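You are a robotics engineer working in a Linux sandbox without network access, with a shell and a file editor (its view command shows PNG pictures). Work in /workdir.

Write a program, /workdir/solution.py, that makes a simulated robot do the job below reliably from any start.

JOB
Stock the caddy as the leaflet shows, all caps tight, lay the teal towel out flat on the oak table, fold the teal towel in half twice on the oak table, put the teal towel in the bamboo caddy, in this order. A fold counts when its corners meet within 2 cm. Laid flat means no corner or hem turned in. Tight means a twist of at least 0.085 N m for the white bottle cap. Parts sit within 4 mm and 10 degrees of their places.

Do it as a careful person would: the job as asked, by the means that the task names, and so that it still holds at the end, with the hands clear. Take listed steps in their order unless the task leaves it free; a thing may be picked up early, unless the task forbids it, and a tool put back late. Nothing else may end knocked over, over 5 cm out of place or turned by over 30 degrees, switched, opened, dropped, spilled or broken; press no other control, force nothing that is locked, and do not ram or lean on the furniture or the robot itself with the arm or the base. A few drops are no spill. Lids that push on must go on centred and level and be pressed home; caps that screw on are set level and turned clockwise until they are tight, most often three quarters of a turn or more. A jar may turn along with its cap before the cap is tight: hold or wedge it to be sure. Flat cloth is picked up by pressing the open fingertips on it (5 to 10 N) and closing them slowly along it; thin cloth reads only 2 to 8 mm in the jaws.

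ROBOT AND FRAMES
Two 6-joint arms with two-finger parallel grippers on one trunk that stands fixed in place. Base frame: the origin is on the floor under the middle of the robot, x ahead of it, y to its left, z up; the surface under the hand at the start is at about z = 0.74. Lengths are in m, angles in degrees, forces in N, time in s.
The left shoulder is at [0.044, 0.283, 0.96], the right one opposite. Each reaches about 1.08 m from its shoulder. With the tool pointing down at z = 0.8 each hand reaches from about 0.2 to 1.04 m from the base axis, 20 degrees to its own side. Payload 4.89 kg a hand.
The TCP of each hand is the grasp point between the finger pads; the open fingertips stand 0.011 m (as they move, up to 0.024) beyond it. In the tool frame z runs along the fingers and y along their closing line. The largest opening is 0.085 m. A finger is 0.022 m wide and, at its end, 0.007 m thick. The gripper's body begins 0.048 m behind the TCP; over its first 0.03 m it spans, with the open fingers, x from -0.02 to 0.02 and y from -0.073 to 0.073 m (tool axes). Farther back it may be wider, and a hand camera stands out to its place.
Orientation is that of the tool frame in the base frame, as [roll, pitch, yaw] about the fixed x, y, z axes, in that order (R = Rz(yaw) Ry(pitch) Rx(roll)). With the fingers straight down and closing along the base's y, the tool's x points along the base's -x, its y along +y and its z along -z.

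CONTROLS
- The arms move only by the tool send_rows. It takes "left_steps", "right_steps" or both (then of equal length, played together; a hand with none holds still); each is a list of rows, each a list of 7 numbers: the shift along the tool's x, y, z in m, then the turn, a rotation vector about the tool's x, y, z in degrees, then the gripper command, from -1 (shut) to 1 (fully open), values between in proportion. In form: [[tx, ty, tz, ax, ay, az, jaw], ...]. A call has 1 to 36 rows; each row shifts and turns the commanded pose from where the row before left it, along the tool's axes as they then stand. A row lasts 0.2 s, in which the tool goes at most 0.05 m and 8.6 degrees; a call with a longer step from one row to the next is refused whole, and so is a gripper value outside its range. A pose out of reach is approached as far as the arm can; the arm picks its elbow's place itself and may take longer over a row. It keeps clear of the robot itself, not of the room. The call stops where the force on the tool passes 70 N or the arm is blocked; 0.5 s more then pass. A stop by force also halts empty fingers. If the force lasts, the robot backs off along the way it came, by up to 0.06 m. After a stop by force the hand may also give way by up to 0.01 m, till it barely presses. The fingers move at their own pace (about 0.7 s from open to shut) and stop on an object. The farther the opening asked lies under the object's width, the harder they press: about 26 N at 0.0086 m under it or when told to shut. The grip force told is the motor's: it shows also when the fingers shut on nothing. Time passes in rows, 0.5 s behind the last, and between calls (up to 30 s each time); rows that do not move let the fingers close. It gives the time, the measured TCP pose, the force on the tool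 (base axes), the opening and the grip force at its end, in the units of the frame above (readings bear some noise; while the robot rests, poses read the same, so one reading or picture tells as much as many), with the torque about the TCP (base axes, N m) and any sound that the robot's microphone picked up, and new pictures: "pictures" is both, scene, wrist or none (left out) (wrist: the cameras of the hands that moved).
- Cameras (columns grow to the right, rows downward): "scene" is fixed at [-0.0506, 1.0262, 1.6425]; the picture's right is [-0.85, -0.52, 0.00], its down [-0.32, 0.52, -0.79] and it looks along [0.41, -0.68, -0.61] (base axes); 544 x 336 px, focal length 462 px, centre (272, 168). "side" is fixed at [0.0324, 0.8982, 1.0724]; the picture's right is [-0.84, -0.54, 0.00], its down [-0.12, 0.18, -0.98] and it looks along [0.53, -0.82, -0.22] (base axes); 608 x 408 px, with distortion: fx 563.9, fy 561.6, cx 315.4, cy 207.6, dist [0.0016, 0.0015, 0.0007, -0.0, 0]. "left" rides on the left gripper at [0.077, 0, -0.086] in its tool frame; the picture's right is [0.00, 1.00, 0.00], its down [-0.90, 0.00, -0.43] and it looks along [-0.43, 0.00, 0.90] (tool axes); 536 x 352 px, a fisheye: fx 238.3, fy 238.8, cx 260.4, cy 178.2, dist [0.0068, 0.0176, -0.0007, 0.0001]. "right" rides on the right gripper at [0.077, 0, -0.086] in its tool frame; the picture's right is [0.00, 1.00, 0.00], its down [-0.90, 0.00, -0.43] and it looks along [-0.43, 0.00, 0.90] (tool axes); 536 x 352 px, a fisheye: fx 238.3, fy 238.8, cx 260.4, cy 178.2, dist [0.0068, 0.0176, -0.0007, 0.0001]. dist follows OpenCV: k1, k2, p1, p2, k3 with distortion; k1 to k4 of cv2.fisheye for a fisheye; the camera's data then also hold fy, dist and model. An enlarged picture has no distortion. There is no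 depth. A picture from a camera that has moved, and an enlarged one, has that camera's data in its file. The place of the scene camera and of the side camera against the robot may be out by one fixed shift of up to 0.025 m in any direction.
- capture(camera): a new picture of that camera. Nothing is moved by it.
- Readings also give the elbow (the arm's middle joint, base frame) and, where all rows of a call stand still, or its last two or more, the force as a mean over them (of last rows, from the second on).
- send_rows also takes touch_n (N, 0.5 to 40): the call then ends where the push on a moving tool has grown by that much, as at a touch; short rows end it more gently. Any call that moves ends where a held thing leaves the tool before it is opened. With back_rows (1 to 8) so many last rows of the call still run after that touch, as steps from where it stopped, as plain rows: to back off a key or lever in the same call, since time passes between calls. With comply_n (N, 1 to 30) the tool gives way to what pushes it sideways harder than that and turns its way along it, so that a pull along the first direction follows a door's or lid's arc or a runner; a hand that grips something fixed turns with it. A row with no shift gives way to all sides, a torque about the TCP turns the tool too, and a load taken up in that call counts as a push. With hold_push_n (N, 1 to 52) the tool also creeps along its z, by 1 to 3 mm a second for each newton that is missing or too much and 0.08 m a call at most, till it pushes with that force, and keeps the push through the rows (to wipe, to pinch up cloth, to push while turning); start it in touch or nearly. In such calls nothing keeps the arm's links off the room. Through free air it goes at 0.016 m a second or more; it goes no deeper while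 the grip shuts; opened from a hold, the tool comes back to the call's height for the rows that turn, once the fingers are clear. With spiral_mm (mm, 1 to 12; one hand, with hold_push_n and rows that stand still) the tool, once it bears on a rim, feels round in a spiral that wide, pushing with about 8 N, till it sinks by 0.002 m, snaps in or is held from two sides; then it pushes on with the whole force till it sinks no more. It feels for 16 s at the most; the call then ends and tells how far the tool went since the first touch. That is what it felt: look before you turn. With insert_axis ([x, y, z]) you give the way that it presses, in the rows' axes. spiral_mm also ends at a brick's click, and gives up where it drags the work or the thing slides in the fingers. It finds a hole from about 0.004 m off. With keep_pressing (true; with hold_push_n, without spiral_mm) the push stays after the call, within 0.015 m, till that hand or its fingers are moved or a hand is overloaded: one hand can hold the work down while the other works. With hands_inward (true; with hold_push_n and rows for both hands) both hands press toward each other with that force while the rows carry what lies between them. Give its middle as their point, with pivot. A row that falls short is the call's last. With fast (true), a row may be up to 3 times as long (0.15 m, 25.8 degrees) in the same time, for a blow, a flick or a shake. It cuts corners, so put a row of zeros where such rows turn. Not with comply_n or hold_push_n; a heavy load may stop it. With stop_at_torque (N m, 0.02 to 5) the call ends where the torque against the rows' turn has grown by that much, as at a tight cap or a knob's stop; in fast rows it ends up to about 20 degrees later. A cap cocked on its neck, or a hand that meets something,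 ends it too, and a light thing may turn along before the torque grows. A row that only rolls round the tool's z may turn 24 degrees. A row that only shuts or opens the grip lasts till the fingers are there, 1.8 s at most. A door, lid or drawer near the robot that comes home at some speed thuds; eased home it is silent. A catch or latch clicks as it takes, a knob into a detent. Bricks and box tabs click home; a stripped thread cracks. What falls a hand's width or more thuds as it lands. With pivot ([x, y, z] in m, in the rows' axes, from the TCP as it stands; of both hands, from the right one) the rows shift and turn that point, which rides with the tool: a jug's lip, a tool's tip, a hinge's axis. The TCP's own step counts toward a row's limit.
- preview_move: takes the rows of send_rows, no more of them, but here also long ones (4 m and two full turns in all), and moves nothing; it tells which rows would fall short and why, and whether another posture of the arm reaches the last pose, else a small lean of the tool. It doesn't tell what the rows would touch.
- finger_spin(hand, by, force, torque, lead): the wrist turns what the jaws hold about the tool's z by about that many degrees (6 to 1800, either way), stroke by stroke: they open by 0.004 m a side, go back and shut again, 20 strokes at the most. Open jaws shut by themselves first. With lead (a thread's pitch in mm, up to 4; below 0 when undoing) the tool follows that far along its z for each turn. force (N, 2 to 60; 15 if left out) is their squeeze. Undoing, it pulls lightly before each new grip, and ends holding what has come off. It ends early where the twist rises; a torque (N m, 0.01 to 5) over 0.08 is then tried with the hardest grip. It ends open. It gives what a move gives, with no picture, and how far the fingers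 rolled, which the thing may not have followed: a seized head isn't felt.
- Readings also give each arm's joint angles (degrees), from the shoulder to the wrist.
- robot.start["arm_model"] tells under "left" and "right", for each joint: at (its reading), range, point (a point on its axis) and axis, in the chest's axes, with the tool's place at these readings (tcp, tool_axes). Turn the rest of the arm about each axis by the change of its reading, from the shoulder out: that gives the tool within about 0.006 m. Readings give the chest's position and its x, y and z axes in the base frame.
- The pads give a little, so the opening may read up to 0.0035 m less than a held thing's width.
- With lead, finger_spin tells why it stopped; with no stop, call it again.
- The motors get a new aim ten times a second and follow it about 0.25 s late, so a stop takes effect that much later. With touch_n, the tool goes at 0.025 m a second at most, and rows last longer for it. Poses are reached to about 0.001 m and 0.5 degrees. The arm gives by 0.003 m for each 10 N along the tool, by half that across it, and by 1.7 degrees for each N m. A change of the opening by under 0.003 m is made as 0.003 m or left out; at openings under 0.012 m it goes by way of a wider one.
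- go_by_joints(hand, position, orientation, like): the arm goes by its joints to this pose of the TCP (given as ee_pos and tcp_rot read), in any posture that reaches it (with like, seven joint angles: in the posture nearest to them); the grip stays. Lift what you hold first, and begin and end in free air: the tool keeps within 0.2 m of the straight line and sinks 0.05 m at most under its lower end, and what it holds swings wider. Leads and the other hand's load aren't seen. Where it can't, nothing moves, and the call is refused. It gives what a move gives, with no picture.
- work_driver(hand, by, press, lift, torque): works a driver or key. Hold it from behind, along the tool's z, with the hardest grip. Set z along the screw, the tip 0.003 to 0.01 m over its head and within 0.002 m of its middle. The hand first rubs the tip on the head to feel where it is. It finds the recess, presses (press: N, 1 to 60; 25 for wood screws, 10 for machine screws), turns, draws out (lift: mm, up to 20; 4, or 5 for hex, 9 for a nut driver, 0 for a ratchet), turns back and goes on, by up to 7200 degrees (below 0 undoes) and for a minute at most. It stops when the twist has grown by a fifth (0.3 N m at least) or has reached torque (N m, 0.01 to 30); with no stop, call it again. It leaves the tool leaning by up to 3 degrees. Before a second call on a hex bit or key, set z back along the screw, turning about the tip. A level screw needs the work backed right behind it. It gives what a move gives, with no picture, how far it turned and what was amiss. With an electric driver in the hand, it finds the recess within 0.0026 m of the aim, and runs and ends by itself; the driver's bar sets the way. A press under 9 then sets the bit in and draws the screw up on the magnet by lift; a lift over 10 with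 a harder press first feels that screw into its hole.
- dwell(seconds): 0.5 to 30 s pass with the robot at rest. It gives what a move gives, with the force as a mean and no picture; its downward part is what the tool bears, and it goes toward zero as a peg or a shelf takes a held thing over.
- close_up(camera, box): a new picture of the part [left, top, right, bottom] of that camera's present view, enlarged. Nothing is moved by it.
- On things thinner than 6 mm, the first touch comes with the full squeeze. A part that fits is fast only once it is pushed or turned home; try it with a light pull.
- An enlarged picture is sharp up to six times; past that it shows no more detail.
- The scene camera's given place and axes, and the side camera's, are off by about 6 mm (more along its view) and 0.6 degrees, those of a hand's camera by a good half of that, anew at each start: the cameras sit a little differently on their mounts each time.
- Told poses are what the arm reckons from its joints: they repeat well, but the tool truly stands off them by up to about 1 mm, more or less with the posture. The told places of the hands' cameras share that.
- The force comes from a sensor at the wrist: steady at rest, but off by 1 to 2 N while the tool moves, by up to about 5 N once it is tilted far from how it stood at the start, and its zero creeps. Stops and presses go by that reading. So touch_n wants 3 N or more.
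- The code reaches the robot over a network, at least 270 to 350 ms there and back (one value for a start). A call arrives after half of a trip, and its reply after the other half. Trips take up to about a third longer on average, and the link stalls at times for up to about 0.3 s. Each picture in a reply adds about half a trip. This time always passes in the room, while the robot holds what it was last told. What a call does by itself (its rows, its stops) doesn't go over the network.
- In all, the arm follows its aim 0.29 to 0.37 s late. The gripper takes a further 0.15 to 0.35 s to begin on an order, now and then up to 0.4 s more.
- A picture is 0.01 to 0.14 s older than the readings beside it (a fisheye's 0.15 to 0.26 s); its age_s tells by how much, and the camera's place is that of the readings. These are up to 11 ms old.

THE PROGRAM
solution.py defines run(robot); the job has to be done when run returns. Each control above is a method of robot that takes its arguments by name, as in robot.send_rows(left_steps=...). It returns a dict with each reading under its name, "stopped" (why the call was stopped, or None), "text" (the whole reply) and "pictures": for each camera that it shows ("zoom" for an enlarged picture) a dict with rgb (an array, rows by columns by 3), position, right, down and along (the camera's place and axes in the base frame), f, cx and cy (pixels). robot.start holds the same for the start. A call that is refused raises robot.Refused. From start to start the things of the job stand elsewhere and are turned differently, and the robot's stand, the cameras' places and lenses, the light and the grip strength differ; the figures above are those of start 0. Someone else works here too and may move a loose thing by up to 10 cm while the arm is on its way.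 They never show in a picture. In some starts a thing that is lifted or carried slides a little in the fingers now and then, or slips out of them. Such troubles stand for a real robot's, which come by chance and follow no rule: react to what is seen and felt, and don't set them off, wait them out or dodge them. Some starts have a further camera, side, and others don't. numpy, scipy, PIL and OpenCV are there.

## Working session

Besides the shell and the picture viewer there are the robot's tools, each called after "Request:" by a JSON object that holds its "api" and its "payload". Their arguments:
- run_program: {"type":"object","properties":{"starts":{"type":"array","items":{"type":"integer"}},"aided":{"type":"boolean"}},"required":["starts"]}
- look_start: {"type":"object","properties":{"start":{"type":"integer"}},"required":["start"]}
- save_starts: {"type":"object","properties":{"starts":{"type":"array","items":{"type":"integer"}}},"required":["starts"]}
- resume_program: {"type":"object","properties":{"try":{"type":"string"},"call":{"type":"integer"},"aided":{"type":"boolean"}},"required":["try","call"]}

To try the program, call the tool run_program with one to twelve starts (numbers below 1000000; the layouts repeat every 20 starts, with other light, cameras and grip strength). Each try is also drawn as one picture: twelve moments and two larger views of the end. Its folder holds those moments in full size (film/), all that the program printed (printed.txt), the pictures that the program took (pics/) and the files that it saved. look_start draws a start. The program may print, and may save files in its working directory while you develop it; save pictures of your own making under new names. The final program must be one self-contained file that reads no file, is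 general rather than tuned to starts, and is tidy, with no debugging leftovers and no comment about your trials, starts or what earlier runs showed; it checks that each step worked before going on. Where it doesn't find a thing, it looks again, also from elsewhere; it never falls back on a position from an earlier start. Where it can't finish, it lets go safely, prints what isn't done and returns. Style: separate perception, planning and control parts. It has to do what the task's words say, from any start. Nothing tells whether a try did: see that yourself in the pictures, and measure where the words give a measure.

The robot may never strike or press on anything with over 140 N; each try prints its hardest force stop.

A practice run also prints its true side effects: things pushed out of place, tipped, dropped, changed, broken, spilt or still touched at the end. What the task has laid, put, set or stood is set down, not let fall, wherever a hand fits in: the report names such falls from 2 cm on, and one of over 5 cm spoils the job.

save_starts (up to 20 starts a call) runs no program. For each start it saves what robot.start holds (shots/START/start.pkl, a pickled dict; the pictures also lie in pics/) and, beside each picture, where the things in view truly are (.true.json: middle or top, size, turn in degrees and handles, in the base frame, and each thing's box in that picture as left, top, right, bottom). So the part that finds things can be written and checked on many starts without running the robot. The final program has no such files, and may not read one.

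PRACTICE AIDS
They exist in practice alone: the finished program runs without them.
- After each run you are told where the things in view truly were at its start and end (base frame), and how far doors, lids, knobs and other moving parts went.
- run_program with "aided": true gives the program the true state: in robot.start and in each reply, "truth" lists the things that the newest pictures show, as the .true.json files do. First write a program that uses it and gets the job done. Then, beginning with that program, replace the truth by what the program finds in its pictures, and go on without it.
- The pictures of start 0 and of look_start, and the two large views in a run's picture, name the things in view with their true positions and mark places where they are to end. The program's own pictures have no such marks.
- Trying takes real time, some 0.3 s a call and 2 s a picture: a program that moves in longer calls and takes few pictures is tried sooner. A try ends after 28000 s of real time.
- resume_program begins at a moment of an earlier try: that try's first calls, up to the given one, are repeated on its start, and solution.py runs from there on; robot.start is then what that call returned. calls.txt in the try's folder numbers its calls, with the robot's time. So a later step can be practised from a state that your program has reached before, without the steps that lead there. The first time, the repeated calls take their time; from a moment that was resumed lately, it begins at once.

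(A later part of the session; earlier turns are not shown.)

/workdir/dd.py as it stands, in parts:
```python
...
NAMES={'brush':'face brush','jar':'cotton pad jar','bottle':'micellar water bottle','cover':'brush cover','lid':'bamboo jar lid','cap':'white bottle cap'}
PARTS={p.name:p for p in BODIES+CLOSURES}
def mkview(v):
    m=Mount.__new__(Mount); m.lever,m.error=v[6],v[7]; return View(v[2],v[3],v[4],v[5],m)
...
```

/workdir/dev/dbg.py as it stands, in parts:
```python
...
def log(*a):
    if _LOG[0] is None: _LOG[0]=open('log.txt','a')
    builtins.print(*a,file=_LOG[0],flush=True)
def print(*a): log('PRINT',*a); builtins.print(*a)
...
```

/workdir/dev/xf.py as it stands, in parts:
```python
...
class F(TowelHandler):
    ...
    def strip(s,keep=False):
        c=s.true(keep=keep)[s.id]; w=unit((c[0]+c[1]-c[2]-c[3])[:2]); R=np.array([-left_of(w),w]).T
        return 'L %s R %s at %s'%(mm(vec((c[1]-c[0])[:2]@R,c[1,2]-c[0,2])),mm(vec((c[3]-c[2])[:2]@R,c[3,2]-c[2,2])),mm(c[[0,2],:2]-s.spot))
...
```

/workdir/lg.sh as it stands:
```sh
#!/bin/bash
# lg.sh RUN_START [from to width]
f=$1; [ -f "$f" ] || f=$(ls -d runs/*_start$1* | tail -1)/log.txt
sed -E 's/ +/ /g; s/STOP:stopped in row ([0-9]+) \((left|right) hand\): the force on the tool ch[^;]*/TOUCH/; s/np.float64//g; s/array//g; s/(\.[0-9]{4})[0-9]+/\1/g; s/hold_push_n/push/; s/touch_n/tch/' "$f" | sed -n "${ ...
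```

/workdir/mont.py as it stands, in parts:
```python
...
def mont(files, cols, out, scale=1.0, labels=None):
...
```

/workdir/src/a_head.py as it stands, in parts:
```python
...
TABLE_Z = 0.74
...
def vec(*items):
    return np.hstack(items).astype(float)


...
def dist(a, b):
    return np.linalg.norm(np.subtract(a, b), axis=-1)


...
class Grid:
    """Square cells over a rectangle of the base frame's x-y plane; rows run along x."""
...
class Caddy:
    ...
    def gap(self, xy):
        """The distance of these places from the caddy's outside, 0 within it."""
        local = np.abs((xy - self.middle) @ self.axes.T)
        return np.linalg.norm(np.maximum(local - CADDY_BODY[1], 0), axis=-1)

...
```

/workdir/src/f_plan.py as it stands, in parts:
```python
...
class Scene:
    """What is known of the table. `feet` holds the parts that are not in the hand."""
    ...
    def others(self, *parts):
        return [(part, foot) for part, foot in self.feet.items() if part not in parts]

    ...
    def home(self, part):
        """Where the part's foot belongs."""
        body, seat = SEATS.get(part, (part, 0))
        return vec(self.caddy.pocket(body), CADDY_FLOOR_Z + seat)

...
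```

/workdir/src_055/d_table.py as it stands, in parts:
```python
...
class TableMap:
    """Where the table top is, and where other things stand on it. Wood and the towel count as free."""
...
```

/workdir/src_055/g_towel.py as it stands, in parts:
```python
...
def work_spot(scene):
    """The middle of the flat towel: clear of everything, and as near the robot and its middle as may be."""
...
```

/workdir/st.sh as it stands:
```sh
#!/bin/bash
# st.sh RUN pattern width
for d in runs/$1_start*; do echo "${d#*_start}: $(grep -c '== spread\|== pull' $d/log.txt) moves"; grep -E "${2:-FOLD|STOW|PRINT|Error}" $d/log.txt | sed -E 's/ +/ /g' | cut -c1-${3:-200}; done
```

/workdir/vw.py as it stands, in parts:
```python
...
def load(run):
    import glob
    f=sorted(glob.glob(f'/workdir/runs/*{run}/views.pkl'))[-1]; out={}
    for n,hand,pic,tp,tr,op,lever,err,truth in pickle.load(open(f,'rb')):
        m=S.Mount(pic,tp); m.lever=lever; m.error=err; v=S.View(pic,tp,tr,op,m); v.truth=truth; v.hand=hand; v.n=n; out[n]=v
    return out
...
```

```bash
cd /workdir && cat src/g_towel.py; cat dev/xf.py dev/exp.py; ./st.sh 055 'FOLD1|FOLD2|STOW|FOLDLEAN' 110
```

```text
# ======================================================================================
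# Planning: the towel
# ======================================================================================

SIDES = {"left": 1, "right": -1}
HEM_INSET, SIDE_INSET = 0.020, 0.022   # of a pinch from a corner's two hems
HEM_SPAN = TOWEL_SIDE - 2 * SIDE_INSET

# Ways of the fingertips that hold a hem: (distance along the way, height over the table). The sheet is
# tilted before it is lowered, so that its free hem trails behind instead of tucking under.
TRAIL = [(-0.05, 0.285), (-0.02, 0.268), (0.03, 0.258), (0.08, 0.235)]   # from where the free hem comes to lie
LAY_OUT = TRAIL + [(0.14, 0.185), (0.21, 0.11), (0.26, 0.05), (0.285, 0.014)]

# The first fold: the towel is lifted by its middle line and laid down doubled, the crease leading.
LAY_DOUBLED = [(-0.15, 0.15), (-0.13, 0.135), (-0.09, 0.12), (-0.05, 0.095), (-0.015, 0.055), (0.005, 0.025), (0.045, 0.02)]
# The second fold's outer layer falls short of its inner one. Jaws turned a little skew the first fold to share that out.
CREASE_TWIST = 20
END_INSET = 0.025            # of the second fold's pinch from the strip's end
LANDING = (0.049, 0.003)     # where that pinch is let go: short of the other end, and toward the open side
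# The second fold's arc: (share of the way, height of the fingertips, lean of the tool).
ARC_UP = [(0.06, 0.025, 0), (0.18, 0.055, 5), (0.38, 0.10, 20)]
ARC_DOWN = [(0.58, 0.115, 35), (0.8, 0.08, 50), (1.0, 0.03, 50)]
# The folded towel's way into the tray, with the second crease leading and the loose corners trailing:
# (distance still to go, height over the tray's floor, backward lean of the tool).
INTO_TRAY = [(0.085, 0.14, 0), (0.085, 0.095, 0), (0.05, 0.072, 5), (0.02, 0.055, 10), (0.005, 0.04, 10), (0, 0.022, 0)]


@dataclass
class Pinch:
    point: np.ndarray
    yaw: float
    opening: float = 0.04
    push: float = 6.0
    lean: float = 0.0   # along the closing line

    @property
    def axes(self):
        return leaned(heading(self.yaw + 90), self.lean) @ downward(self.yaw)


@dataclass
class Hem:
    """A stretch of the outline between two corners that looks like one of the towel's hems."""
    points: tuple    # where to pinch it: at its start and at its end, going anticlockwise
    normals: tuple   # outward, at those places
    doubt: float

    @property
    def outward(self):
        return left_of(unit(self.points[0] - self.points[1]))


def fingertips_at(xy, height, axes):
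    """The tool's pose whose shut fingertips stand at this place and height over the table."""
    return vec(xy, TABLE_Z + height) - tip_length(0) * axes[:, 2], axes


def reach_margin(hand, position, axes):
    """About how far the arm is from being stretched out in this pose."""
    wrist = position - 0.242 * axes[:, 2]
    outward = np.sqrt(max(dist(wrist[:2], SHOULDERS[hand]) ** 2 - 0.134 ** 2, 0)) - 0.1
    return 0.817 - np.hypot(outward, wrist[2] - 0.96)


def work_spot(scene):
    """The middle of the flat towel: clear of everything, and as near the robot and its middle as may be."""
    table, grid = scene.table, scene.table.grid
    side = round(TOWEL_SIDE / grid.cell) + 1
    things = ndimage.minimum_filter(np.minimum(table.thing_gap, scene.caddy.gap(grid.xy)), side)
    edge = ndimage.minimum_filter(table.edge_gap, side)
    x, y = np.moveaxis(grid.xy, -1, 0)
    merit = np.minimum(things, 0.09) + 2 * np.minimum(edge, 0.03) - 0.4 * np.abs(x - 0.50) - 0.2 * np.abs(y + 0.1)
    merit[(y > 0) | (x < 0.49)] = -np.inf
    return grid.xy.reshape(-1, 2)[merit.argmax()]


def corner_pinch(outline, corner, way):
    """Where to pinch a corner across the hem that leaves it this way round, and that hem's outward normal."""
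    along = fitted_line(outline.stretch(corner.index, 0.006 * way, 0.05 * way))[1]
    outward = -way * left_of(along)
    return corner.point + SIDE_INSET * along - HEM_INSET * outward, outward


def find_hems(outline):
    bend, hems = np.abs(outline.turning(0, 0.02)), []
    for start, end in itertools.permutations(outline.corners, 2):
        steps = (end.index - start.index) % len(bend)
        length = steps * outline.spacing
        if dist(start.point, end.point) > 0.14 and length < 0.45:
            kink = max(0, bend[(start.index + np.arange(12, steps - 11)) % len(bend)].max() - 20) / 60
            better, worse = sorted((start.doubt, end.doubt))
            doubt = (max(0, 0.275 - length) / 0.1 + max(0, length - 0.31) / 0.05 + kink
                     + min(better, 1.2) + 0.7 * min(worse, 1.2))
            hems.append(Hem(*zip(corner_pinch(outline, start, 1), corner_pinch(outline, end, -1)), doubt))
    return hems


def has_room(scene, hand, pose, opening, reach):
    """Whether the hand is clear of things in this pose, with this much reach to spare when it rises from there."""
    position, axes = pose
    return (reach_margin(hand, position + vec(0, 0, 0.1), axes) > reach
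            and scene.clearance(position + hand_points(opening) @ axes.T) > 0.008)


def can_pinch(scene, hand, pinch):
    return (scene.table.grid.read(scene.table.edge_gap, pinch.point) > 0
            and has_room(scene, hand, fingertips_at(pinch.point, 0.0, pinch.axes), pinch.opening, reach=0.01))


def hem_pinches(hem, way):
    """Both hands' pinches for laying the towel with this hem ahead (way 1) or nearest (way -1).

    The hands are turned so that their cameras face away from one another.
    """
    swing = wrap(bearing(vec(way, 0)) - bearing(hem.outward))
    pinches = {}
    for hand, side in SIDES.items():
        end = int(side * way > 0)
        yaw = -90 * side - swing + np.clip(wrap(bearing(hem.normals[end]) - bearing(hem.outward)), -45, 45)
        pinches[hand] = Pinch(hem.points[end], np.clip(yaw, -160, 155))
    return pinches, swing


def spreading_options(scene, outline, tried):
    """Hems that both hands can take, as (cost, pinches, way); places pinched in vain cost more."""
    options = []
    for hem, way in itertools.product(find_hems(outline), (-1, 1)):
        pinches, swing = hem_pinches(hem, way)
        if abs(swing) < 105 and all(can_pinch(scene, hand, pinch) for hand, pinch in pinches.items()):
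            repeats = sum(dist(point, place) < 0.04 for point in hem.points for place in tried)
            options.append((hem.doubt + 0.4 * abs(swing) / 90 + 0.3 * repeats, pinches, way))
    return sorted(options, key=lambda option: option[0])


def pulling_options(scene, outline, direction, tried):
    """Corners by which the right hand can pull the towel this way, the foremost first."""
    options = []
    for corner, way in itertools.product(outline.corners, (-1, 1)):
        point, outward = corner_pinch(outline, corner, way)
        pinch = Pinch(point, wrap(bearing(outward) - 90 - 45, 180) + 45)
        if can_pinch(scene, "right", pinch):
            repeats = sum(dist(point, place) < 0.02 for place in tried)
            lead = (corner.point - outline.middle) @ direction
            options.append((min(corner.doubt, 1.2) - 12 * lead + 0.3 * abs(outward @ direction) + 0.7 * repeats, pinch))
    return [pinch for _, pinch in sorted(options, key=lambda option: option[0])]


def hem_poses(middle, height, span, yaw=0.0):
    """Both hands' poses that hold a hem level about this middle; they lean outward where they must to reach."""
    for lean in range(0, 41, 5):
        poses = {hand: fingertips_at(middle + side * span / 2 * heading(yaw + 90), height,
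                                     leaned(vec(-1, 0), lean) @ downward(yaw - 90 * side))
                 for hand, side in SIDES.items()}
        if all(reach_margin(hand, *pose) > 0.03 for hand, pose in poses.items()):
            break
    return poses


def hem_path(origin, way, stations, span):
    poses = [hem_poses(origin + vec(way * along, 0), height, span) for along, height in stations]
    return {hand: [pose[hand] for pose in poses] for hand in SIDES}


def crease_pinches(corners):
    """Both hands' pinches at the middles of the flat towel's left and right hems."""
    left, right = (corners[half].mean(0) for half in np.argsort(-corners[:, 1]).reshape(2, 2))
    along = unit(left - right)
    return {hand: Pinch(middle - side * SIDE_INSET * along, bearing(along) - 90 - 90 * side + CREASE_TWIST, 0.042, 8)
            for (hand, side), middle in zip(SIDES.items(), (left, right))}


def doubling_path(scene, spot, span):
    """Both hands' ways that lay the doubled towel down.

    They lean ahead as far as reach and room allow, which keeps the upper layer from sliding out over the lower.
    """
    for lean in range(45, -21, -5):
        path = {hand: [fingertips_at(spot + vec(along, side * span / 2), height,
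                                     leaned(vec(1, 0), lean) @ downward(-90 * side)) for along, height in LAY_DOUBLED]
                for hand, side in SIDES.items()}
        if all(has_room(scene, hand, poses[-1], 0.03, reach=0.035) for hand, poses in path.items()):
            break
    return path


def arc_path(start, end, stations):
    way = unit(end - start)
    return [fingertips_at(start + share * (end - start), height, leaned(way, lean) @ downward(bearing(way) - 90))
            for share, height, lean in stations]


def fold_way(box):
    """The direction in which the second fold goes."""
    return unit(box[0] + box[1] - box[2] - box[3])


def end_pinch(box, push):
    """How to take the strip's right end. The outer finger dips onto the table, so that it sweeps both layers in."""
    way = fold_way(box)
    return Pinch(box[2:].mean(0) + END_INSET * way, bearing(way) - 90, 0.054, push, lean=-6)


def landing(end, way):
    return end - LANDING[0] * way + LANDING[1] * left_of(way)


def bundle_pinch(box, push):
    """How to take the twice folded towel: toward its second crease, closing along that fold's way."""
    way = fold_way(box)
    return Pinch(box[2:].mean(0) + 0.054 * way + 0.015 * left_of(way), bearing(way) - 90, 0.07, push)


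def tray_path(caddy):
    """Poses that lay the hanging bundle down in the tray, its open side away from the pockets."""
    end, back = caddy.place(TRAY[0] + vec(-0.015, -0.021)), caddy.axes[1]
    return [fingertips_at(end + to_go * back, CADDY_FLOOR_Z - TABLE_Z + height, leaned(back, lean) @ downward(caddy.yaw))
            for to_go, height, lean in INTO_TRAY]


def rescue_pinch(scene, outline):
    """Where to take a towel that lies in or on the caddy: on level ground, in its middle, clear of the parts."""
    caddy = scene.caddy
    in_tray = np.abs((outline.inner - caddy.place(TRAY[0])) @ caddy.axes.T).max(1) < TRAY[1][0] - 0.04
    level = outline.inner[in_tray | (caddy.gap(outline.inner) > 0.04)]
    axes = downward(wrap(caddy.yaw, 180))
    for point in level[np.argsort(dist(level, outline.middle))]:
        if scene.clearance(fingertips_at(point, 0.04, axes)[0] + hand_points(0.05) @ axes.T) > 0.006:
            return Pinch(point, yaw_of(axes), 0.05, 14)
    raise Setback("the towel cannot be pinched where it lies")
np.set_printoptions(precision=0, suppress=True, linewidth=200)
mm=lambda x:str((np.array(x)*1000).round().astype(int).tolist()).replace(' ','')
class F(TowelHandler):
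    def __init__(s, robot, rig=None):
        s.rig = rig or Rig(robot); s.ims = []; s.robot = robot; s.tried=[]
        s.true(); s.spot=s.c[:,:2].mean(0); s.spot[0]=0.5; s.place=s.spot
    def true(s, hand='right', keep=False):
        rep = s.robot.capture(camera=hand); s.rig.state.update(rep)
        if keep: s.add(rep['pictures'][hand]['rgb'][60:352,45:475])
        t = [t for t in rep['truth'] if t['name'] == 'teal towel']
        if t: s.c = np.array(t[0]['own_corners']); s.open=t[0]['lies_open']
        return s.c
    def add(s, rgb):
        k = min(300 / rgb.shape[1], 210 / rgb.shape[0]); im = cv2.resize(rgb, None, fx=k, fy=k, interpolation=cv2.INTER_AREA)
        s.ims.append(np.pad(im, ((0, 210 - im.shape[0]), (0, 300 - im.shape[1]), (0, 0))))
        ims = s.ims + [s.ims[0] * 0] * (-len(s.ims) % 5)
        cv2.imwrite('x.png', np.vstack([np.hstack(ims[k:k + 5]) for k in range(0, len(ims), 5)])[..., ::-1])
    def ident(s):
        c=s.true(); o=np.argsort(-c[:,1]).reshape(2,2); s.id=[int(k) for h in o for k in h[np.argsort(-c[h,0])]]
        q=c[s.id][[0,1,3,2],:2]; s.sides=dist(q,np.roll(q,-1,0)); return q
    def strip(s,keep=False):
        c=s.true(keep=keep)[s.id]; w=unit((c[0]+c[1]-c[2]-c[3])[:2]); R=np.array([-left_of(w),w]).T
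        return 'L %s R %s at %s'%(mm(vec((c[1]-c[0])[:2]@R,c[1,2]-c[0,2])),mm(vec((c[3]-c[2])[:2]@R,c[3,2]-c[2,2])),mm(c[[0,2],:2]-s.spot))
    def fold1(s,twist=12,lean=(0,0),stations=LAY_DOUBLED,drift=0,show=False,off=(0,0),opening=0.042):
        global CREASE_TWIST
        rig=s.rig; CREASE_TWIST=twist; pinches=crease_pinches(s.ident())
        for p,o in zip(pinches.values(),off): p.point=p.point+vec(o,0); p.opening=opening
        s.pinch(pinches); w=[rig.width(h) for h in SIDES]
        span=dist(*(p.point for p in pinches.values()))
        laying={h:[fingertips_at(s.spot+vec(st[0],side*span/2+(st[2] if len(st)>2 else 0)),st[1],leaned(vec(1,0),l)@downward(-90*side)) for st in stations] for (h,side),l in zip(SIDES.items(),lean)}
        rig.move({h:[rig.raised(h,TABLE_Z+0.13),laying[h][0]] for h in SIDES},step=0.02,settle=2)
        if show: print('   hang',s.strip())
        rig.move(laying,step=0.015)
        if show: print('   low',s.strip())
        rig.grip(SIDES,0.03); rig.move({h:[(rig.position(h)+vec(0.02,0,0.02),None),(rig.position(h)+vec(0.02,0,0.08),downward(-90*SIDES[h]))] for h in SIDES},step=0.03)
        return w
    def wipe(s,shifts,push,inset=(0.10,0.04)):
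        rig=s.rig; c=s.true()[s.id]; pts={'left':c[1,:2]+vec(inset[0],-inset[1]),'right':c[3,:2]+vec(inset[0],inset[1])}
        P={h:Pinch(pts[h],-90*SIDES[h],0.0) for h in shifts}
        rig.aims.update(dict.fromkeys(P,0.0))
        rig.move({h:[rig.raised(h,TABLE_Z+0.08),fingertips_at(p.point,0.06,p.axes),fingertips_at(p.point,0.028,p.axes)] for h,p in P.items()})
        rig.press(P,push,rows=6); z=[rig.position(h)[2]-TABLE_Z-0.024 for h in P]
        rig.try_move({h:[(rig.position(h)+vec(shifts[h],0),None)] for h in P},step=0.004,settle=1)
        rig.move({h:[rig.raised(h,TABLE_Z+0.10)] for h in P})
        return mm(z)
    def unfold(s):
        for k in range(3):
            c=s.true()[s.id]; P={'left':Pinch(c[1,:2]+vec(0.022,-0.022),-90,0.04,5),'right':Pinch(c[3,:2]+vec(0.022,0.022),90,0.04,5)}
            try: s.pinch(P)
            except Setback: pass
            w=[s.rig.width(h) for h in SIDES]
            if all(0.0015<x<0.006 for x in w): break
            s.rig.grip(SIDES,0.05,stages=6,hold_push_n=5); s.rig.move({h:[s.rig.raised(h,TABLE_Z+0.1)] for h in SIDES})
        else: print('unfold failed',w); return False
        s.pinch=lambda p:None; s.spread(P,-1); del s.pinch
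        s.ident()
        if s.sides.min()<0.288 or s.open<0.95: print('not flat',mm(s.sides),s.open); return False
        return True

    def square(s,tag,keep=True):
        o=s.look(0.27,0.02); b=o.box(vec(0,1)); c=s.true(keep=keep)[np.array(s.id)[[0,1,3,2]]]; way=fold_way(b)
        print(tag,'spread %.0f'%(1000*max(dist(a[:2],b[:2]) for a in c for b in c)),mm(np.c_[(c[1:,:2]-c[0,:2])@np.array([-left_of(way),way]).T,c[1:,2]-c[0,2]]),'box',mm(dist(b,np.roll(b,-1,0))),'r%.3f'%o.roughness)
        return b
    def move_square(s,b):
        rig=s.rig; p=bundle_pinch(b,16); rig.travel({'right':(vec(0.45,-0.55,1.08),downward())}); print('  4 layers',s.pinch_layers('left',p,4),rig.width('left'))
        back=fold_way(b); end=p.point
        P=[fingertips_at(end+t*back,h,leaned(back,l)@downward(p.yaw)) for t,h,l in INTO_TRAY]
        rig.move({'left':[rig.raised('left',TABLE_Z+0.22),(at_height(P[0][0],TABLE_Z+0.22),P[0][1])]},step=0.025,settle=1)
        rig.move({'left':P},step=0.015); rig.try_move({'left':[(rig.position('left')-vec(0,0,0.04),None)]},touch_n=6); s.smooth_out('left',0.08)
    def rest(s):
        s.place=s.true()[:,:2].mean(0)+vec(0.07,0); s.fold_second(); s.move_square(s.square('fold2')); s.square('moved')
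def run(robot):
    x=F(robot); ST=[(a-0.04,h) for a,h in LAY_DOUBLED[:-1]+[(0.055,0.025),(0.06,0.02)]]
    print(x.fold1(show=True,twist=17,lean=(45,45),stations=ST)); print('t17 lean45 nodrag',x.strip(True)); x.rest()
20: 5 moves
 FOLDLEAN 45
 FOLD1 L [13,20,-1] R [-5,23,9] box [145,316,143,301] f0.99 r0.013 NO
 FOLDLEAN 45
 FOLD1 L [2,8,5] R [4,5,6] box [144,302,144,298] f1.00 r0.012 ok
 FOLD2 spread 14/19 [[2,8,5],[3,9,11],[-4,-3,18]] box [146,155,144,147] f0.99 r0.012 ok
 STOW spread 13/18 [[-2,4,6],[3,8,10],[-3,-4,17]] box [151,154,143,142] f0.99 r0.010 ok mid [-1,-1]
22: 3 moves
 FOLDLEAN 45
 FOLD1 L [13,17,-1] R [-1,16,6] box [146,314,142,301] f0.99 r0.013 ok
 FOLD2 spread 21/21 [[12,18,-1],[14,12,7],[12,8,15]] box [152,155,150,146] f0.98 r0.013 ok
 STOW spread 18/25 [[4,15,2],[7,11,11],[2,-3,19]] box [154,159,150,146] f0.98 r0.012 ok mid [0,9]
23: 3 moves
 FOLDLEAN 45
 FOLD1 L [15,18,-2] R [-9,19,3] box [145,313,142,301] f0.99 r0.009 ok
 FOLD2 spread 27/31 [[15,19,-2],[15,10,13],[24,11,15]] box [157,148,147,149] f0.98 r0.009 ok
 STOW spread 18/23 [[0,18,2],[1,7,17],[7,6,21]] box [153,150,142,153] f0.99 r0.013 ok mid [2,-2]
24: 6 moves
 FOLDLEAN 20
 FOLD1 L [6,20,4] R [-8,21,3] box [140,314,148,300] f0.99 r0.009 ok
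 FOLD2 spread 20/26 [[6,19,1],[4,11,17],[13,13,19]] box [141,152,145,147] f0.99 r0.009 ok
 STOW spread 18/29 [[-1,15,1],[3,11,19],[6,-2,23]] box [150,159,139,149] f0.98 r0.011 ok mid [1,5]
25: 2 moves
 FOLDLEAN 45
 FOLD1 L [4,9,4] R [-2,9,6] box [142,307,150,299] f0.99 r0.010 ok
 FOLD2 spread 10/21 [[4,9,4],[4,7,11],[3,4,20]] box [137,148,147,143] f1.00 r0.010 ok
 STOW spread 10/19 [[5,6,3],[-2,3,11],[-1,-2,19]] box [143,148,142,142] f1.00 r0.010 ok mid [-1,-4]
26: 2 moves
 FOLDLEAN 40
 FOLD1 L [5,18,2] R [-14,18,1] box [139,314,149,302] f0.99 r0.010 ok
 FOLD2 spread 26/33 [[4,19,2],[7,15,14],[16,21,19]] box [144,150,146,142] f0.99 r0.010 ok
 STOW spread 22/27 [[0,22,1],[2,15,13],[11,17,18]] box [145,155,143,140] f0.99 r0.009 ok mid [3,-2]
28: 0 moves
30: 9 moves
 FOLDLEAN 25
 FOLD1 L [-11,8,4] R [-4,5,4] box [148,304,148,298] f1.00 r0.008 ok
 FOLD2 spread 14/20 [[-11,8,4],[-7,8,13],[-6,-1,19]] box [141,152,145,148] f0.99 r0.009 ok
 STOW spread 15/19 [[-6,11,5],[-6,14,11],[-2,1,18]] box [146,157,140,147] f1.00 r0.011 ok mid [0,3]
31: 2 moves
 FOLDLEAN 35
 FOLD1 L [-6,11,8] R [-7,7,6] box [147,306,148,298] f1.00 r0.011 ok
 FOLD2 spread 14/19 [[-7,10,5],[-7,12,10],[-6,7,17]] box [143,146,146,145] f0.99 r0.012 ok
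 STOW spread 16/17 [[1,15,7],[-9,3,12],[0,3,17]] box [146,151,141,146] f0.99 r0.011 ok mid [-5,5]
35: 2 moves
 FOLDLEAN 45
 FOLD1 L [-7,10,10] R [-6,7,6] box [148,307,149,298] f1.00 r0.011 ok
 FOLD2 spread 14/20 [[-7,11,5],[-11,9,11],[-9,4,17]] box [145,146,146,149] f1.00 r0.013 ok
 STOW spread 18/21 [[-1,12,6],[-4,18,11],[-3,3,18]] box [146,159,142,145] f1.00 r0.011 ok mid [-1,4]
36: 2 moves
 FOLDLEAN 45
 FOLD1 L [-5,10,10] R [0,5,6] box [149,306,146,296] f0.99 r0.009 ok
 FOLD2 spread 13/20 [[-4,10,5],[-10,8,11],[-11,1,17]] box [147,150,145,149] f0.99 r0.011 ok
 STOW spread 14/18 [[2,9,6],[-2,14,11],[-2,1,17]] box [148,157,142,143] f0.99 r0.014 ok mid [-2,1]
38: 0 moves
```

```bash
cd /workdir && cat > par.py <<'E'
import glob,re,sys,numpy as np
for r in sys.argv[1:]:
  for d in sorted(glob.glob(f'runs/{r}_*')):
    c=None
    for l in open(d+'/log.txt'):
        if 'OUTLINE' in l and 'flat True' in l: c=np.array(eval(l[l.index('[['):]))
        if 'FOLDLEAN' in l: lean=l.split()[-1]
        if 'FOLD1' in l and c is not None:
            o=np.argsort(-c[:,1]).reshape(2,2); ID=[int(k) for h in o for k in h[np.argsort(-c[h,0])]]
            e=c[ID[0]]+c[ID[1]]-c[ID[2]]-c[ID[3]]
            print(d[5:],ID,'par',ID[0]%2,'yaw %3.0f'%(np.degrees(np.arctan2(e[1],e[0]))-90),re.sub(' +',' ',l.strip())[:62]); c=None
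E
python3 par.py 055 038 036
```

```text
055_start20 [3, 2, 0, 1] par 1 yaw   2 FOLD1 L [13,20,-1] R [-5,23,9] box [145,316,143,301] f0.99 r0.
055_start20 [0, 3, 1, 2] par 0 yaw  -7 FOLD1 L [2,8,5] R [4,5,6] box [144,302,144,298] f1.00 r0.012 o
055_start22 [3, 2, 0, 1] par 1 yaw  -1 FOLD1 L [13,17,-1] R [-1,16,6] box [146,314,142,301] f0.99 r0.
055_start23 [1, 0, 2, 3] par 1 yaw   1 FOLD1 L [15,18,-2] R [-9,19,3] box [145,313,142,301] f0.99 r0.
055_start24 [3, 2, 0, 1] par 1 yaw  -3 FOLD1 L [6,20,4] R [-8,21,3] box [140,314,148,300] f0.99 r0.00
055_start25 [0, 3, 1, 2] par 0 yaw  -0 FOLD1 L [4,9,4] R [-2,9,6] box [142,307,150,299] f0.99 r0.010 
055_start26 [3, 2, 0, 1] par 1 yaw   0 FOLD1 L [5,18,2] R [-14,18,1] box [139,314,149,302] f0.99 r0.0
055_start30 [2, 3, 1, 0] par 0 yaw   2 FOLD1 L [-11,8,4] R [-4,5,4] box [148,304,148,298] f1.00 r0.00
055_start31 [0, 3, 1, 2] par 0 yaw   3 FOLD1 L [-6,11,8] R [-7,7,6] box [147,306,148,298] f1.00 r0.01
055_start35 [0, 3, 1, 2] par 0 yaw   3 FOLD1 L [-7,10,10] R [-6,7,6] box [148,307,149,298] f1.00 r0.0
055_start36 [0, 3, 1, 2] par 0 yaw   2 FOLD1 L [-5,10,10] R [0,5,6] box [149,306,146,296] f0.99 r0.00
038_start20 [3, 2, 0, 1] par 1 yaw   1 FOLD1 L [-17,7,1] R [-18,10,7] box [151,303,150,300] f1.00 r0.
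038_start20 [1, 0, 2, 3] par 1 yaw   0 FOLD1 L [-7,7,6] R [-15,10,10] box [148,303,151,296] f1.00 r0.
038_start21 [3, 2, 0, 1] par 1 yaw  -0 FOLD1 L [-15,5,2] R [-11,5,-1] box [151,301,149,299] f1.00 r0.
038_start21 [2, 1, 3, 0] par 0 yaw  -0 FOLD1 L [-11,0,6] R [-5,2,10] box [150,298,149,295] f1.00 r0.0
038_start21 [1, 0, 2, 3] par 1 yaw   3 FOLD1 L [-10,4,5] R [-12,7,12] box [147,302,152,297] f1.00 r0.
038_start21 [0, 3, 1, 2] par 0 yaw   0 FOLD1 L [-8,5,6] R [-10,5,4] box [149,300,151,297] f1.00 r0.00
038_start24 [0, 3, 1, 2] par 0 yaw   2 FOLD1 L [-16,5,2] R [-11,6,3] box [149,301,148,296] f1.00 r0.0
038_start25 [0, 3, 1, 2] par 0 yaw   1 FOLD1 L [-10,2,6] R [-7,4,5] box [148,301,149,298] f1.00 r0.00
038_start25 [0, 3, 1, 2] par 0 yaw   3 FOLD1 L [-8,8,4] R [-13,4,0] box [149,303,151,294] f1.00 r0.00
038_start25 [3, 0, 2, 1] par 1 yaw  -1 FOLD1 L [-6,4,6] R [-8,7,14] box [149,301,149,297] f1.00 r0.00
038_start27 [0, 3, 1, 2] par 0 yaw   0 FOLD1 L [-7,3,4] R [-6,6,6] box [150,302,149,298] f1.00 r0.010
038_start29 [0, 3, 1, 2] par 0 yaw   4 FOLD1 L [-9,8,8] R [-13,5,1] box [149,302,149,295] f1.00 r0.01
038_start32 [0, 3, 1, 2] par 0 yaw   2 FOLD1 L [-8,3,8] R [-7,4,4] box [147,301,149,298] f1.00 r0.015
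038_start32 [1, 0, 2, 3] par 1 yaw   3 FOLD1 L [-8,5,5] R [-7,8,11] box [149,300,149,294] f1.00 r0.01
038_start33 [0, 3, 1, 2] par 0 yaw   3 FOLD1 L [-11,4,8] R [-11,5,3] box [149,302,149,297] f1.00 r0.0
038_start33 [3, 0, 2, 1] par 1 yaw  -0 FOLD1 L [-4,8,7] R [-14,10,-1] box [147,304,151,297] f0.99 r0.
038_start34 [0, 3, 1, 2] par 0 yaw   0 FOLD1 L [-8,3,4] R [-6,4,7] box [149,301,150,297] f1.00 r0.017
038_start34 [2, 1, 3, 0] par 0 yaw   1 FOLD1 L [-13,1,1] R [-9,4,3] box [151,299,149,297] f1.00 r0.01
038_start37 [0, 3, 1, 2] par 0 yaw   0 FOLD1 L [-5,-1,17] R [-9,4,5] box [149,300,150,298] f1.00 r0.0
038_start37 [2, 1, 3, 0] par 0 yaw   0 FOLD1 L [-7,1,15] R [-7,3,5] box [150,298,150,297] f1.00 r0.01
038_start39 [0, 3, 1, 2] par 0 yaw   4 FOLD1 L [-12,9,4] R [-12,4,3] box [150,301,149,296] f1.00 r0.0
036_start20 [3, 2, 0, 1] par 1 yaw  -1 FOLD1 L [-14,1,3] R [-6,3,9] box [150,296,150,298] fill 1.00 o
036_start20 [1, 0, 2, 3] par 1 yaw   0 FOLD1 L [-9,3,4] R [-13,6,0] box [149,299,152,297] fill 1.00 o
036_start21 [0, 3, 1, 2] par 0 yaw   0 FOLD1 L [-9,0,2] R [-5,2,5] box [151,299,149,294] fill 1.00 ok
036_start21 [3, 2, 0, 1] par 1 yaw  -3 FOLD1 L [-6,4,5] R [-10,7,-1] box [147,300,152,296] fill 1.00 
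036_start22 [3, 2, 0, 1] par 1 yaw   3 FOLD1 L [-13,5,3] R [-9,4,6] box [150,297,148,296] fill 1.00 o
036_start22 [1, 0, 2, 3] par 1 yaw   0 FOLD1 L [-10,5,6] R [-9,5,1] box [152,297,148,296] fill 1.00 o
036_start23 [1, 0, 2, 3] par 1 yaw  -3 FOLD1 L [-7,7,8] R [-9,4,2] box [149,300,149,296] fill 1.00 ok
036_start23 [3, 2, 0, 1] par 1 yaw  -2 FOLD1 L [-10,4,4] R [-12,3,-2] box [151,298,149,296] fill 1.00
036_start26 [0, 3, 1, 2] par 0 yaw  -0 FOLD1 L [-7,-1,8] R [-5,2,6] box [149,298,151,297] fill 1.00 o
036_start28 [0, 3, 1, 2] par 0 yaw   1 FOLD1 L [-8,3,5] R [-6,1,5] box [148,300,151,295] fill 1.00 ok
036_start28 [1, 0, 2, 3] par 1 yaw  -2 FOLD1 L [-10,2,9] R [-8,4,3] box [149,297,151,299] fill 1.00 o
036_start28 [2, 3, 1, 0] par 0 yaw  -3 FOLD1 L [-7,3,11] R [-6,5,5] box [150,298,150,295] fill 1.00 o
036_start32 [0, 3, 1, 2] par 0 yaw   3 FOLD1 L [-11,3,10] R [-8,1,4] box [151,299,149,296] fill 1.00 
036_start32 [0, 3, 1, 2] par 0 yaw  -3 FOLD1 L [-6,1,5] R [-5,1,4] box [151,296,149,295] fill 1.00 ok
036_start36 [0, 3, 1, 2] par 0 yaw   3 FOLD1 L [-9,2,8] R [-10,2,4] box [149,301,150,296] fill 1.00 o
036_start36 [3, 2, 0, 1] par 1 yaw   7 FOLD1 L [-6,2,9] R [-10,3,-1] box [150,299,151,294] fill 1.00 
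036_start39 [0, 3, 1, 2] par 0 yaw   4 FOLD1 L [-7,3,9] R [-8,1,4] box [151,299,149,297] fill 1.00 ok
036_start39 [0, 3, 1, 2] par 0 yaw  -2 FOLD1 L [-12,0,1] R [-9,-1,6] box [151,298,151,292] fill 1.00 
```

```bash
cd /workdir; grep -H "CLEAR\|SPOT" runs/055_start*/log.txt | cut -c10-120; ./lg.sh runs/055_start26/log.txt 1 999 130 | grep -A14 "== fold_first" | cut -c1-200; grep END runs/055_start26/log.txt
```

```text
start20/log.txt:   SPOT [ 0.495 -0.155]
start20/log.txt:   CLEAR 0.007 (301, 'right', array([ 0.48 , -0.001,  0.831]))
start22/log.txt:   SPOT [ 0.525 -0.17 ]
start22/log.txt:   CLEAR 0.015 (239, 'right', array([ 0.519, -0.006,  0.83 ]))
start23/log.txt:   SPOT [ 0.57  -0.115]
start23/log.txt:   CLEAR 0.008 (242, 'right', array([0.572, 0.049, 0.83 ]))
start24/log.txt:   SPOT [ 0.525 -0.34 ]
start24/log.txt:   CLEAR 0.035 (172, 'left', array([0.449, 0.169, 0.918]))
start25/log.txt:   SPOT [ 0.525 -0.225]
start25/log.txt:   CLEAR 0.026 (219, 'right', array([ 0.508, -0.121,  0.785]))
start26/log.txt:   SPOT [ 0.495 -0.12 ]
start26/log.txt:   CLEAR 0.000 (224, 'left', array([0.515, 0.005, 0.783]))
start28/log.txt:   CLEAR 1.000 None
start30/log.txt:   SPOT [ 0.62  -0.215]
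start30/log.txt:   CLEAR 0.030 (326, 'left', array([ 0.675, -0.089,  0.782]))
start31/log.txt:   SPOT [ 0.575 -0.22 ]
start31/log.txt:   CLEAR 0.035 (161, 'left', array([0.632, 0.191, 0.918]))
start35/log.txt:   SPOT [ 0.5  -0.23]
start35/log.txt:   CLEAR 0.036 (173, 'left', array([0.532, 0.242, 0.918]))
start36/log.txt:   SPOT [ 0.495 -0.2  ]
start36/log.txt:   CLEAR 0.011 (220, 'right', array([ 0.472, -0.044,  0.831]))
start38/log.txt:   CLEAR 1.000 None
== fold_first 
216 t440 l [0.4883 0.0062 0.8106] y-70 F[0.0, -0.1, 0.6] T0.01 w0.0421 g0.1 r [ 0.4883 -0.245 0.8109] y110 F[0.3, -1.0, 0.8] T0.02
217 t444 l [0.4878 0.0058 0.766 ] y-70 F[-0.4, 0.7, 3.0] T0.0 w0.0421 g0.3 tch=4 TOUCH; the commanded pose now li
218 t447 r [ 0.4892 -0.2445 0.7667] y110 F[0.8, -1.0, 2.3] T0.0 w0.0413 g0.6 tch=4 TOUCH; the commanded pose now l
219 t448 l [0.4877 0.0059 0.7655] y-70 F[-1.2, 0.8, 6.7] T0.0 w0.0421 g0.1 r [ 0.4893 -0.2443 0.7659] y110 F[0.3, -1.9, 6.2] T0.0 
220 t454 l [0.4882 0.0055 0.7674] y-70 F[0.4, -1.3, 8.7] T-0.02 w0.0065 g11.9 r [ 0.4899 -0.2445 0.7676] y110 F[1.6, 0.3, 8.0] T-0
221 t457 l [0.4876 0.0052 0.7685] y-70 F[0.3, 0.3, 2.0] T-0.02 w0.02 g0.0 
222 t459 l [0.4879 0.0054 0.7693] y-70 F[0.2, -1.5, 1.4] T-0.03 w0.0051 g23.0 
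 FOLDLEAN 40
223 t464 l [0.3608 0.0055 0.9039] y-90 F[-2.8, -0.4, -0.9] T0.09 w0.0049 g22.2 r [ 0.3609 -0.2464 0.9074] y90 F[-1.4, -2.1, 1.2] T
224 t465 l [0.3604 0.0055 0.908 ] y-90 F[-2.3, 0.3, -1.8] T0.1 w0.0049 g23.1 r [ 0.36 -0.2448 0.9082] y90 F[-1.6, -2.6, 1.2] T-0.2
225 t470 l [0.5558 0.0045 0.7791] y-90 F[-2.4, 0.5, -1.0] T0.14 w0.0049 g23.1 r [ 0.555 -0.2463 0.778 ] y90 F[-2.1, -2.4, 1.6] T-0
226 t471 l [0.5558 0.0044 0.7788] y-90 F[-2.2, 1.4, -0.4] T0.14 w0.0297 g0.0 r [ 0.5552 -0.2465 0.7781] y90 F[-2.1, -3.1, 1.7] T-0
227 t474 l [0.5748 0.0044 0.8625] y-90 F[0.4, 0.5, 0.1] T0.0 w0.0297 g0.1 r [ 0.5743 -0.2466 0.8617] y90 F[0.6, -1.1, 0.0] T0.01 w
== fold_second 
END micellar water bottle [0.534, 0.241, 0.801] 0 [0.75, 0.852]
END cotton pad jar [0.532, 0.175, 0.783] 0 [0.75, 0.816]
END face brush [0.533, 0.106, 0.797] 0 [0.75, 0.844]
END white bottle cap [0.534, 0.241, 0.849] 0 [0.84, 0.858]
END bamboo jar lid [0.532, 0.175, 0.815] 0 [0.808, 0.822]
END brush cover [0.533, 0.106, 0.839] 0 [0.825, 0.852]
```

```bash
cd /workdir && export OMP_NUM_THREADS=1 OPENBLAS_NUM_THREADS=1; cat src/d_table.py; cat > mksc.py <<'E'
from dd import *
import re
S={}
for d in sorted(glob.glob('runs/038_*'))+sorted(glob.glob('runs/055_*')):
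    V=pickle.load(open(d+'/views.pkl','rb')); k=int(d[-2:])%20
    mounts={h:[v for v in V if v[1]==h][-1] for h in('left','right')}
    views=[mkview(v[:6]+mounts[v[1]][6:8]) for v in V[:8]]
    T={t['name']:t for v in V[:8] for t in v[8] if 'centre' in t}
    feet=[(p,vec(T[NAMES[p.name]]['centre'][:2],TABLE_Z)) for p in PARTS.values()]
    tm=TableMap(views,feet); t=[t for v in V for t in v[8] if t['name']=='bamboo caddy' and 'centre' in t][-1]
    S[k]=(dict((a,b) for a,b in tm.__dict__.items() if a!='grid'),np.array(t['centre'][:2]),t['yaw']+90)
pickle.dump(S,open('scenes.pkl','wb')); print(sorted(S))
E
python3 mksc.py; cat > sc.py <<'E'
from dd import *
def scenes():
    for k,(tab,m,yaw) in sorted(pickle.load(open('scenes.pkl','rb')).items()):
        tm=TableMap.__new__(TableMap); tm.grid=Grid((0.05, -0.95), (1.15, 0.90), 0.005); tm.__dict__.update(tab)
        sc=Scene(Caddy(m,yaw),tm); sc.feet={p:sc.home(p) for p in PARTS.values()}
        yield k,sc
if __name__=='__main__':
    from mont import mont
    ims=[];lab=[]
    for k,sc in scenes():
        g=sc.table.grid; im=np.full(g.shape+(3,),200,np.uint8); im[sc.table.edge_gap<=0]=90; m=sc.table.thing_gap<=0
        im[m]=np.c_[np.zeros(m.sum()),np.zeros(m.sum()),np.clip((sc.table.heights[m]-TABLE_Z)*2500,0,255)]
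        im[sc.caddy.gap(g.xy)==0]=(60,160,220)
        for p,f in sc.others(): im[dist(g.xy,f[:2])<p.radius]=(255,0,0)
        s=work_spot(sc); q=np.abs(g.xy-s).max(-1); im[(q<0.153)&(q>0.144)]=(0,150,0)
        ims.append(np.ascontiguousarray(im[10:200,20:-50][::-1,::-1])); lab.append(str(k))
    mont(ims,5,'v/m.png',1,lab)
E
python3 sc.py
```

```text
# ======================================================================================
# Perception: the free table
# ======================================================================================

def towel_coloured(view, rgb):
    green, blue = np.moveaxis(view.tint(rgb), -1, 0)
    return (green > 0.14) & (blue < 0.04 + 0.05 * green) & (blue > -0.3) & (rgb.max(-1) > 20)


def largest_region(mask):
    labels, count = ndimage.label(mask)
    return labels == 1 + np.argmax(np.bincount(labels.ravel(), minlength=2)[1:]) if count else mask


class TableMap:
    """Where the table top is, and where other things stand on it. Wood and the towel count as free."""

    def __init__(self, views, ignore):
        self.grid = grid = Grid((0.05, -0.95), (1.15, 0.90), 0.005)
        points = at_height(grid.xy, TABLE_Z)
        bare, soft, count = np.zeros((3,) + grid.shape)
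        for view in views:
            rgb, seen = view.sample(points), view.sees(points)
            tint = view.tint(rgb)
            depth = tint @ OAK_TINT / (OAK_TINT @ OAK_TINT)
            wood = seen & (depth > 0.55) & (depth < 1.4) & (np.abs(cross2(tint, unit(OAK_TINT))) < 0.08)
            if wood.any():
                bare += wood & (rgb[..., 1] > 0.45 * np.median(rgb[wood, 1]))
            soft += seen & towel_coloured(view, rgb)
            count += seen
        free = (bare > 0.34 * count) | ndimage.binary_dilation(soft > 0.5 * count, iterations=2)
        for part, foot in ignore:
            free |= dist(grid.xy, foot[:2]) < part.radius + 0.3 * part.height + 0.01
        free = largest_region(ndimage.binary_opening(ndimage.median_filter(free, 3), iterations=2))
        hull = cv2.convexHull(np.argwhere(free)[:, ::-1].astype(np.int32))
        top = cv2.fillConvexPoly(np.zeros(grid.shape, np.uint8), hull, 1) > 0
        self.edge_gap = ndimage.distance_transform_edt(top) * grid.cell - 0.012
        behind = grid.xy[..., 0] > grid.xy[top, 0].mean()
        taken = ndimage.binary_opening((top | behind) & ~free, iterations=2)
        self.thing_gap = ndimage.distance_transform_edt(~taken) * grid.cell
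        # Heights are unknown: a thing is taken to rise as steeply as a standing leaflet.
        inside = ndimage.distance_transform_edt(taken, sampling=(1, 3)) * grid.cell
        self.heights = TABLE_Z + taken * np.minimum(0.015 + 2.8 * inside, 0.27)
[0, 1, 2, 3, 4, 5, 6, 7, 8, 9, 10, 11, 12, 13, 14, 15, 16, 17, 18, 19]
```

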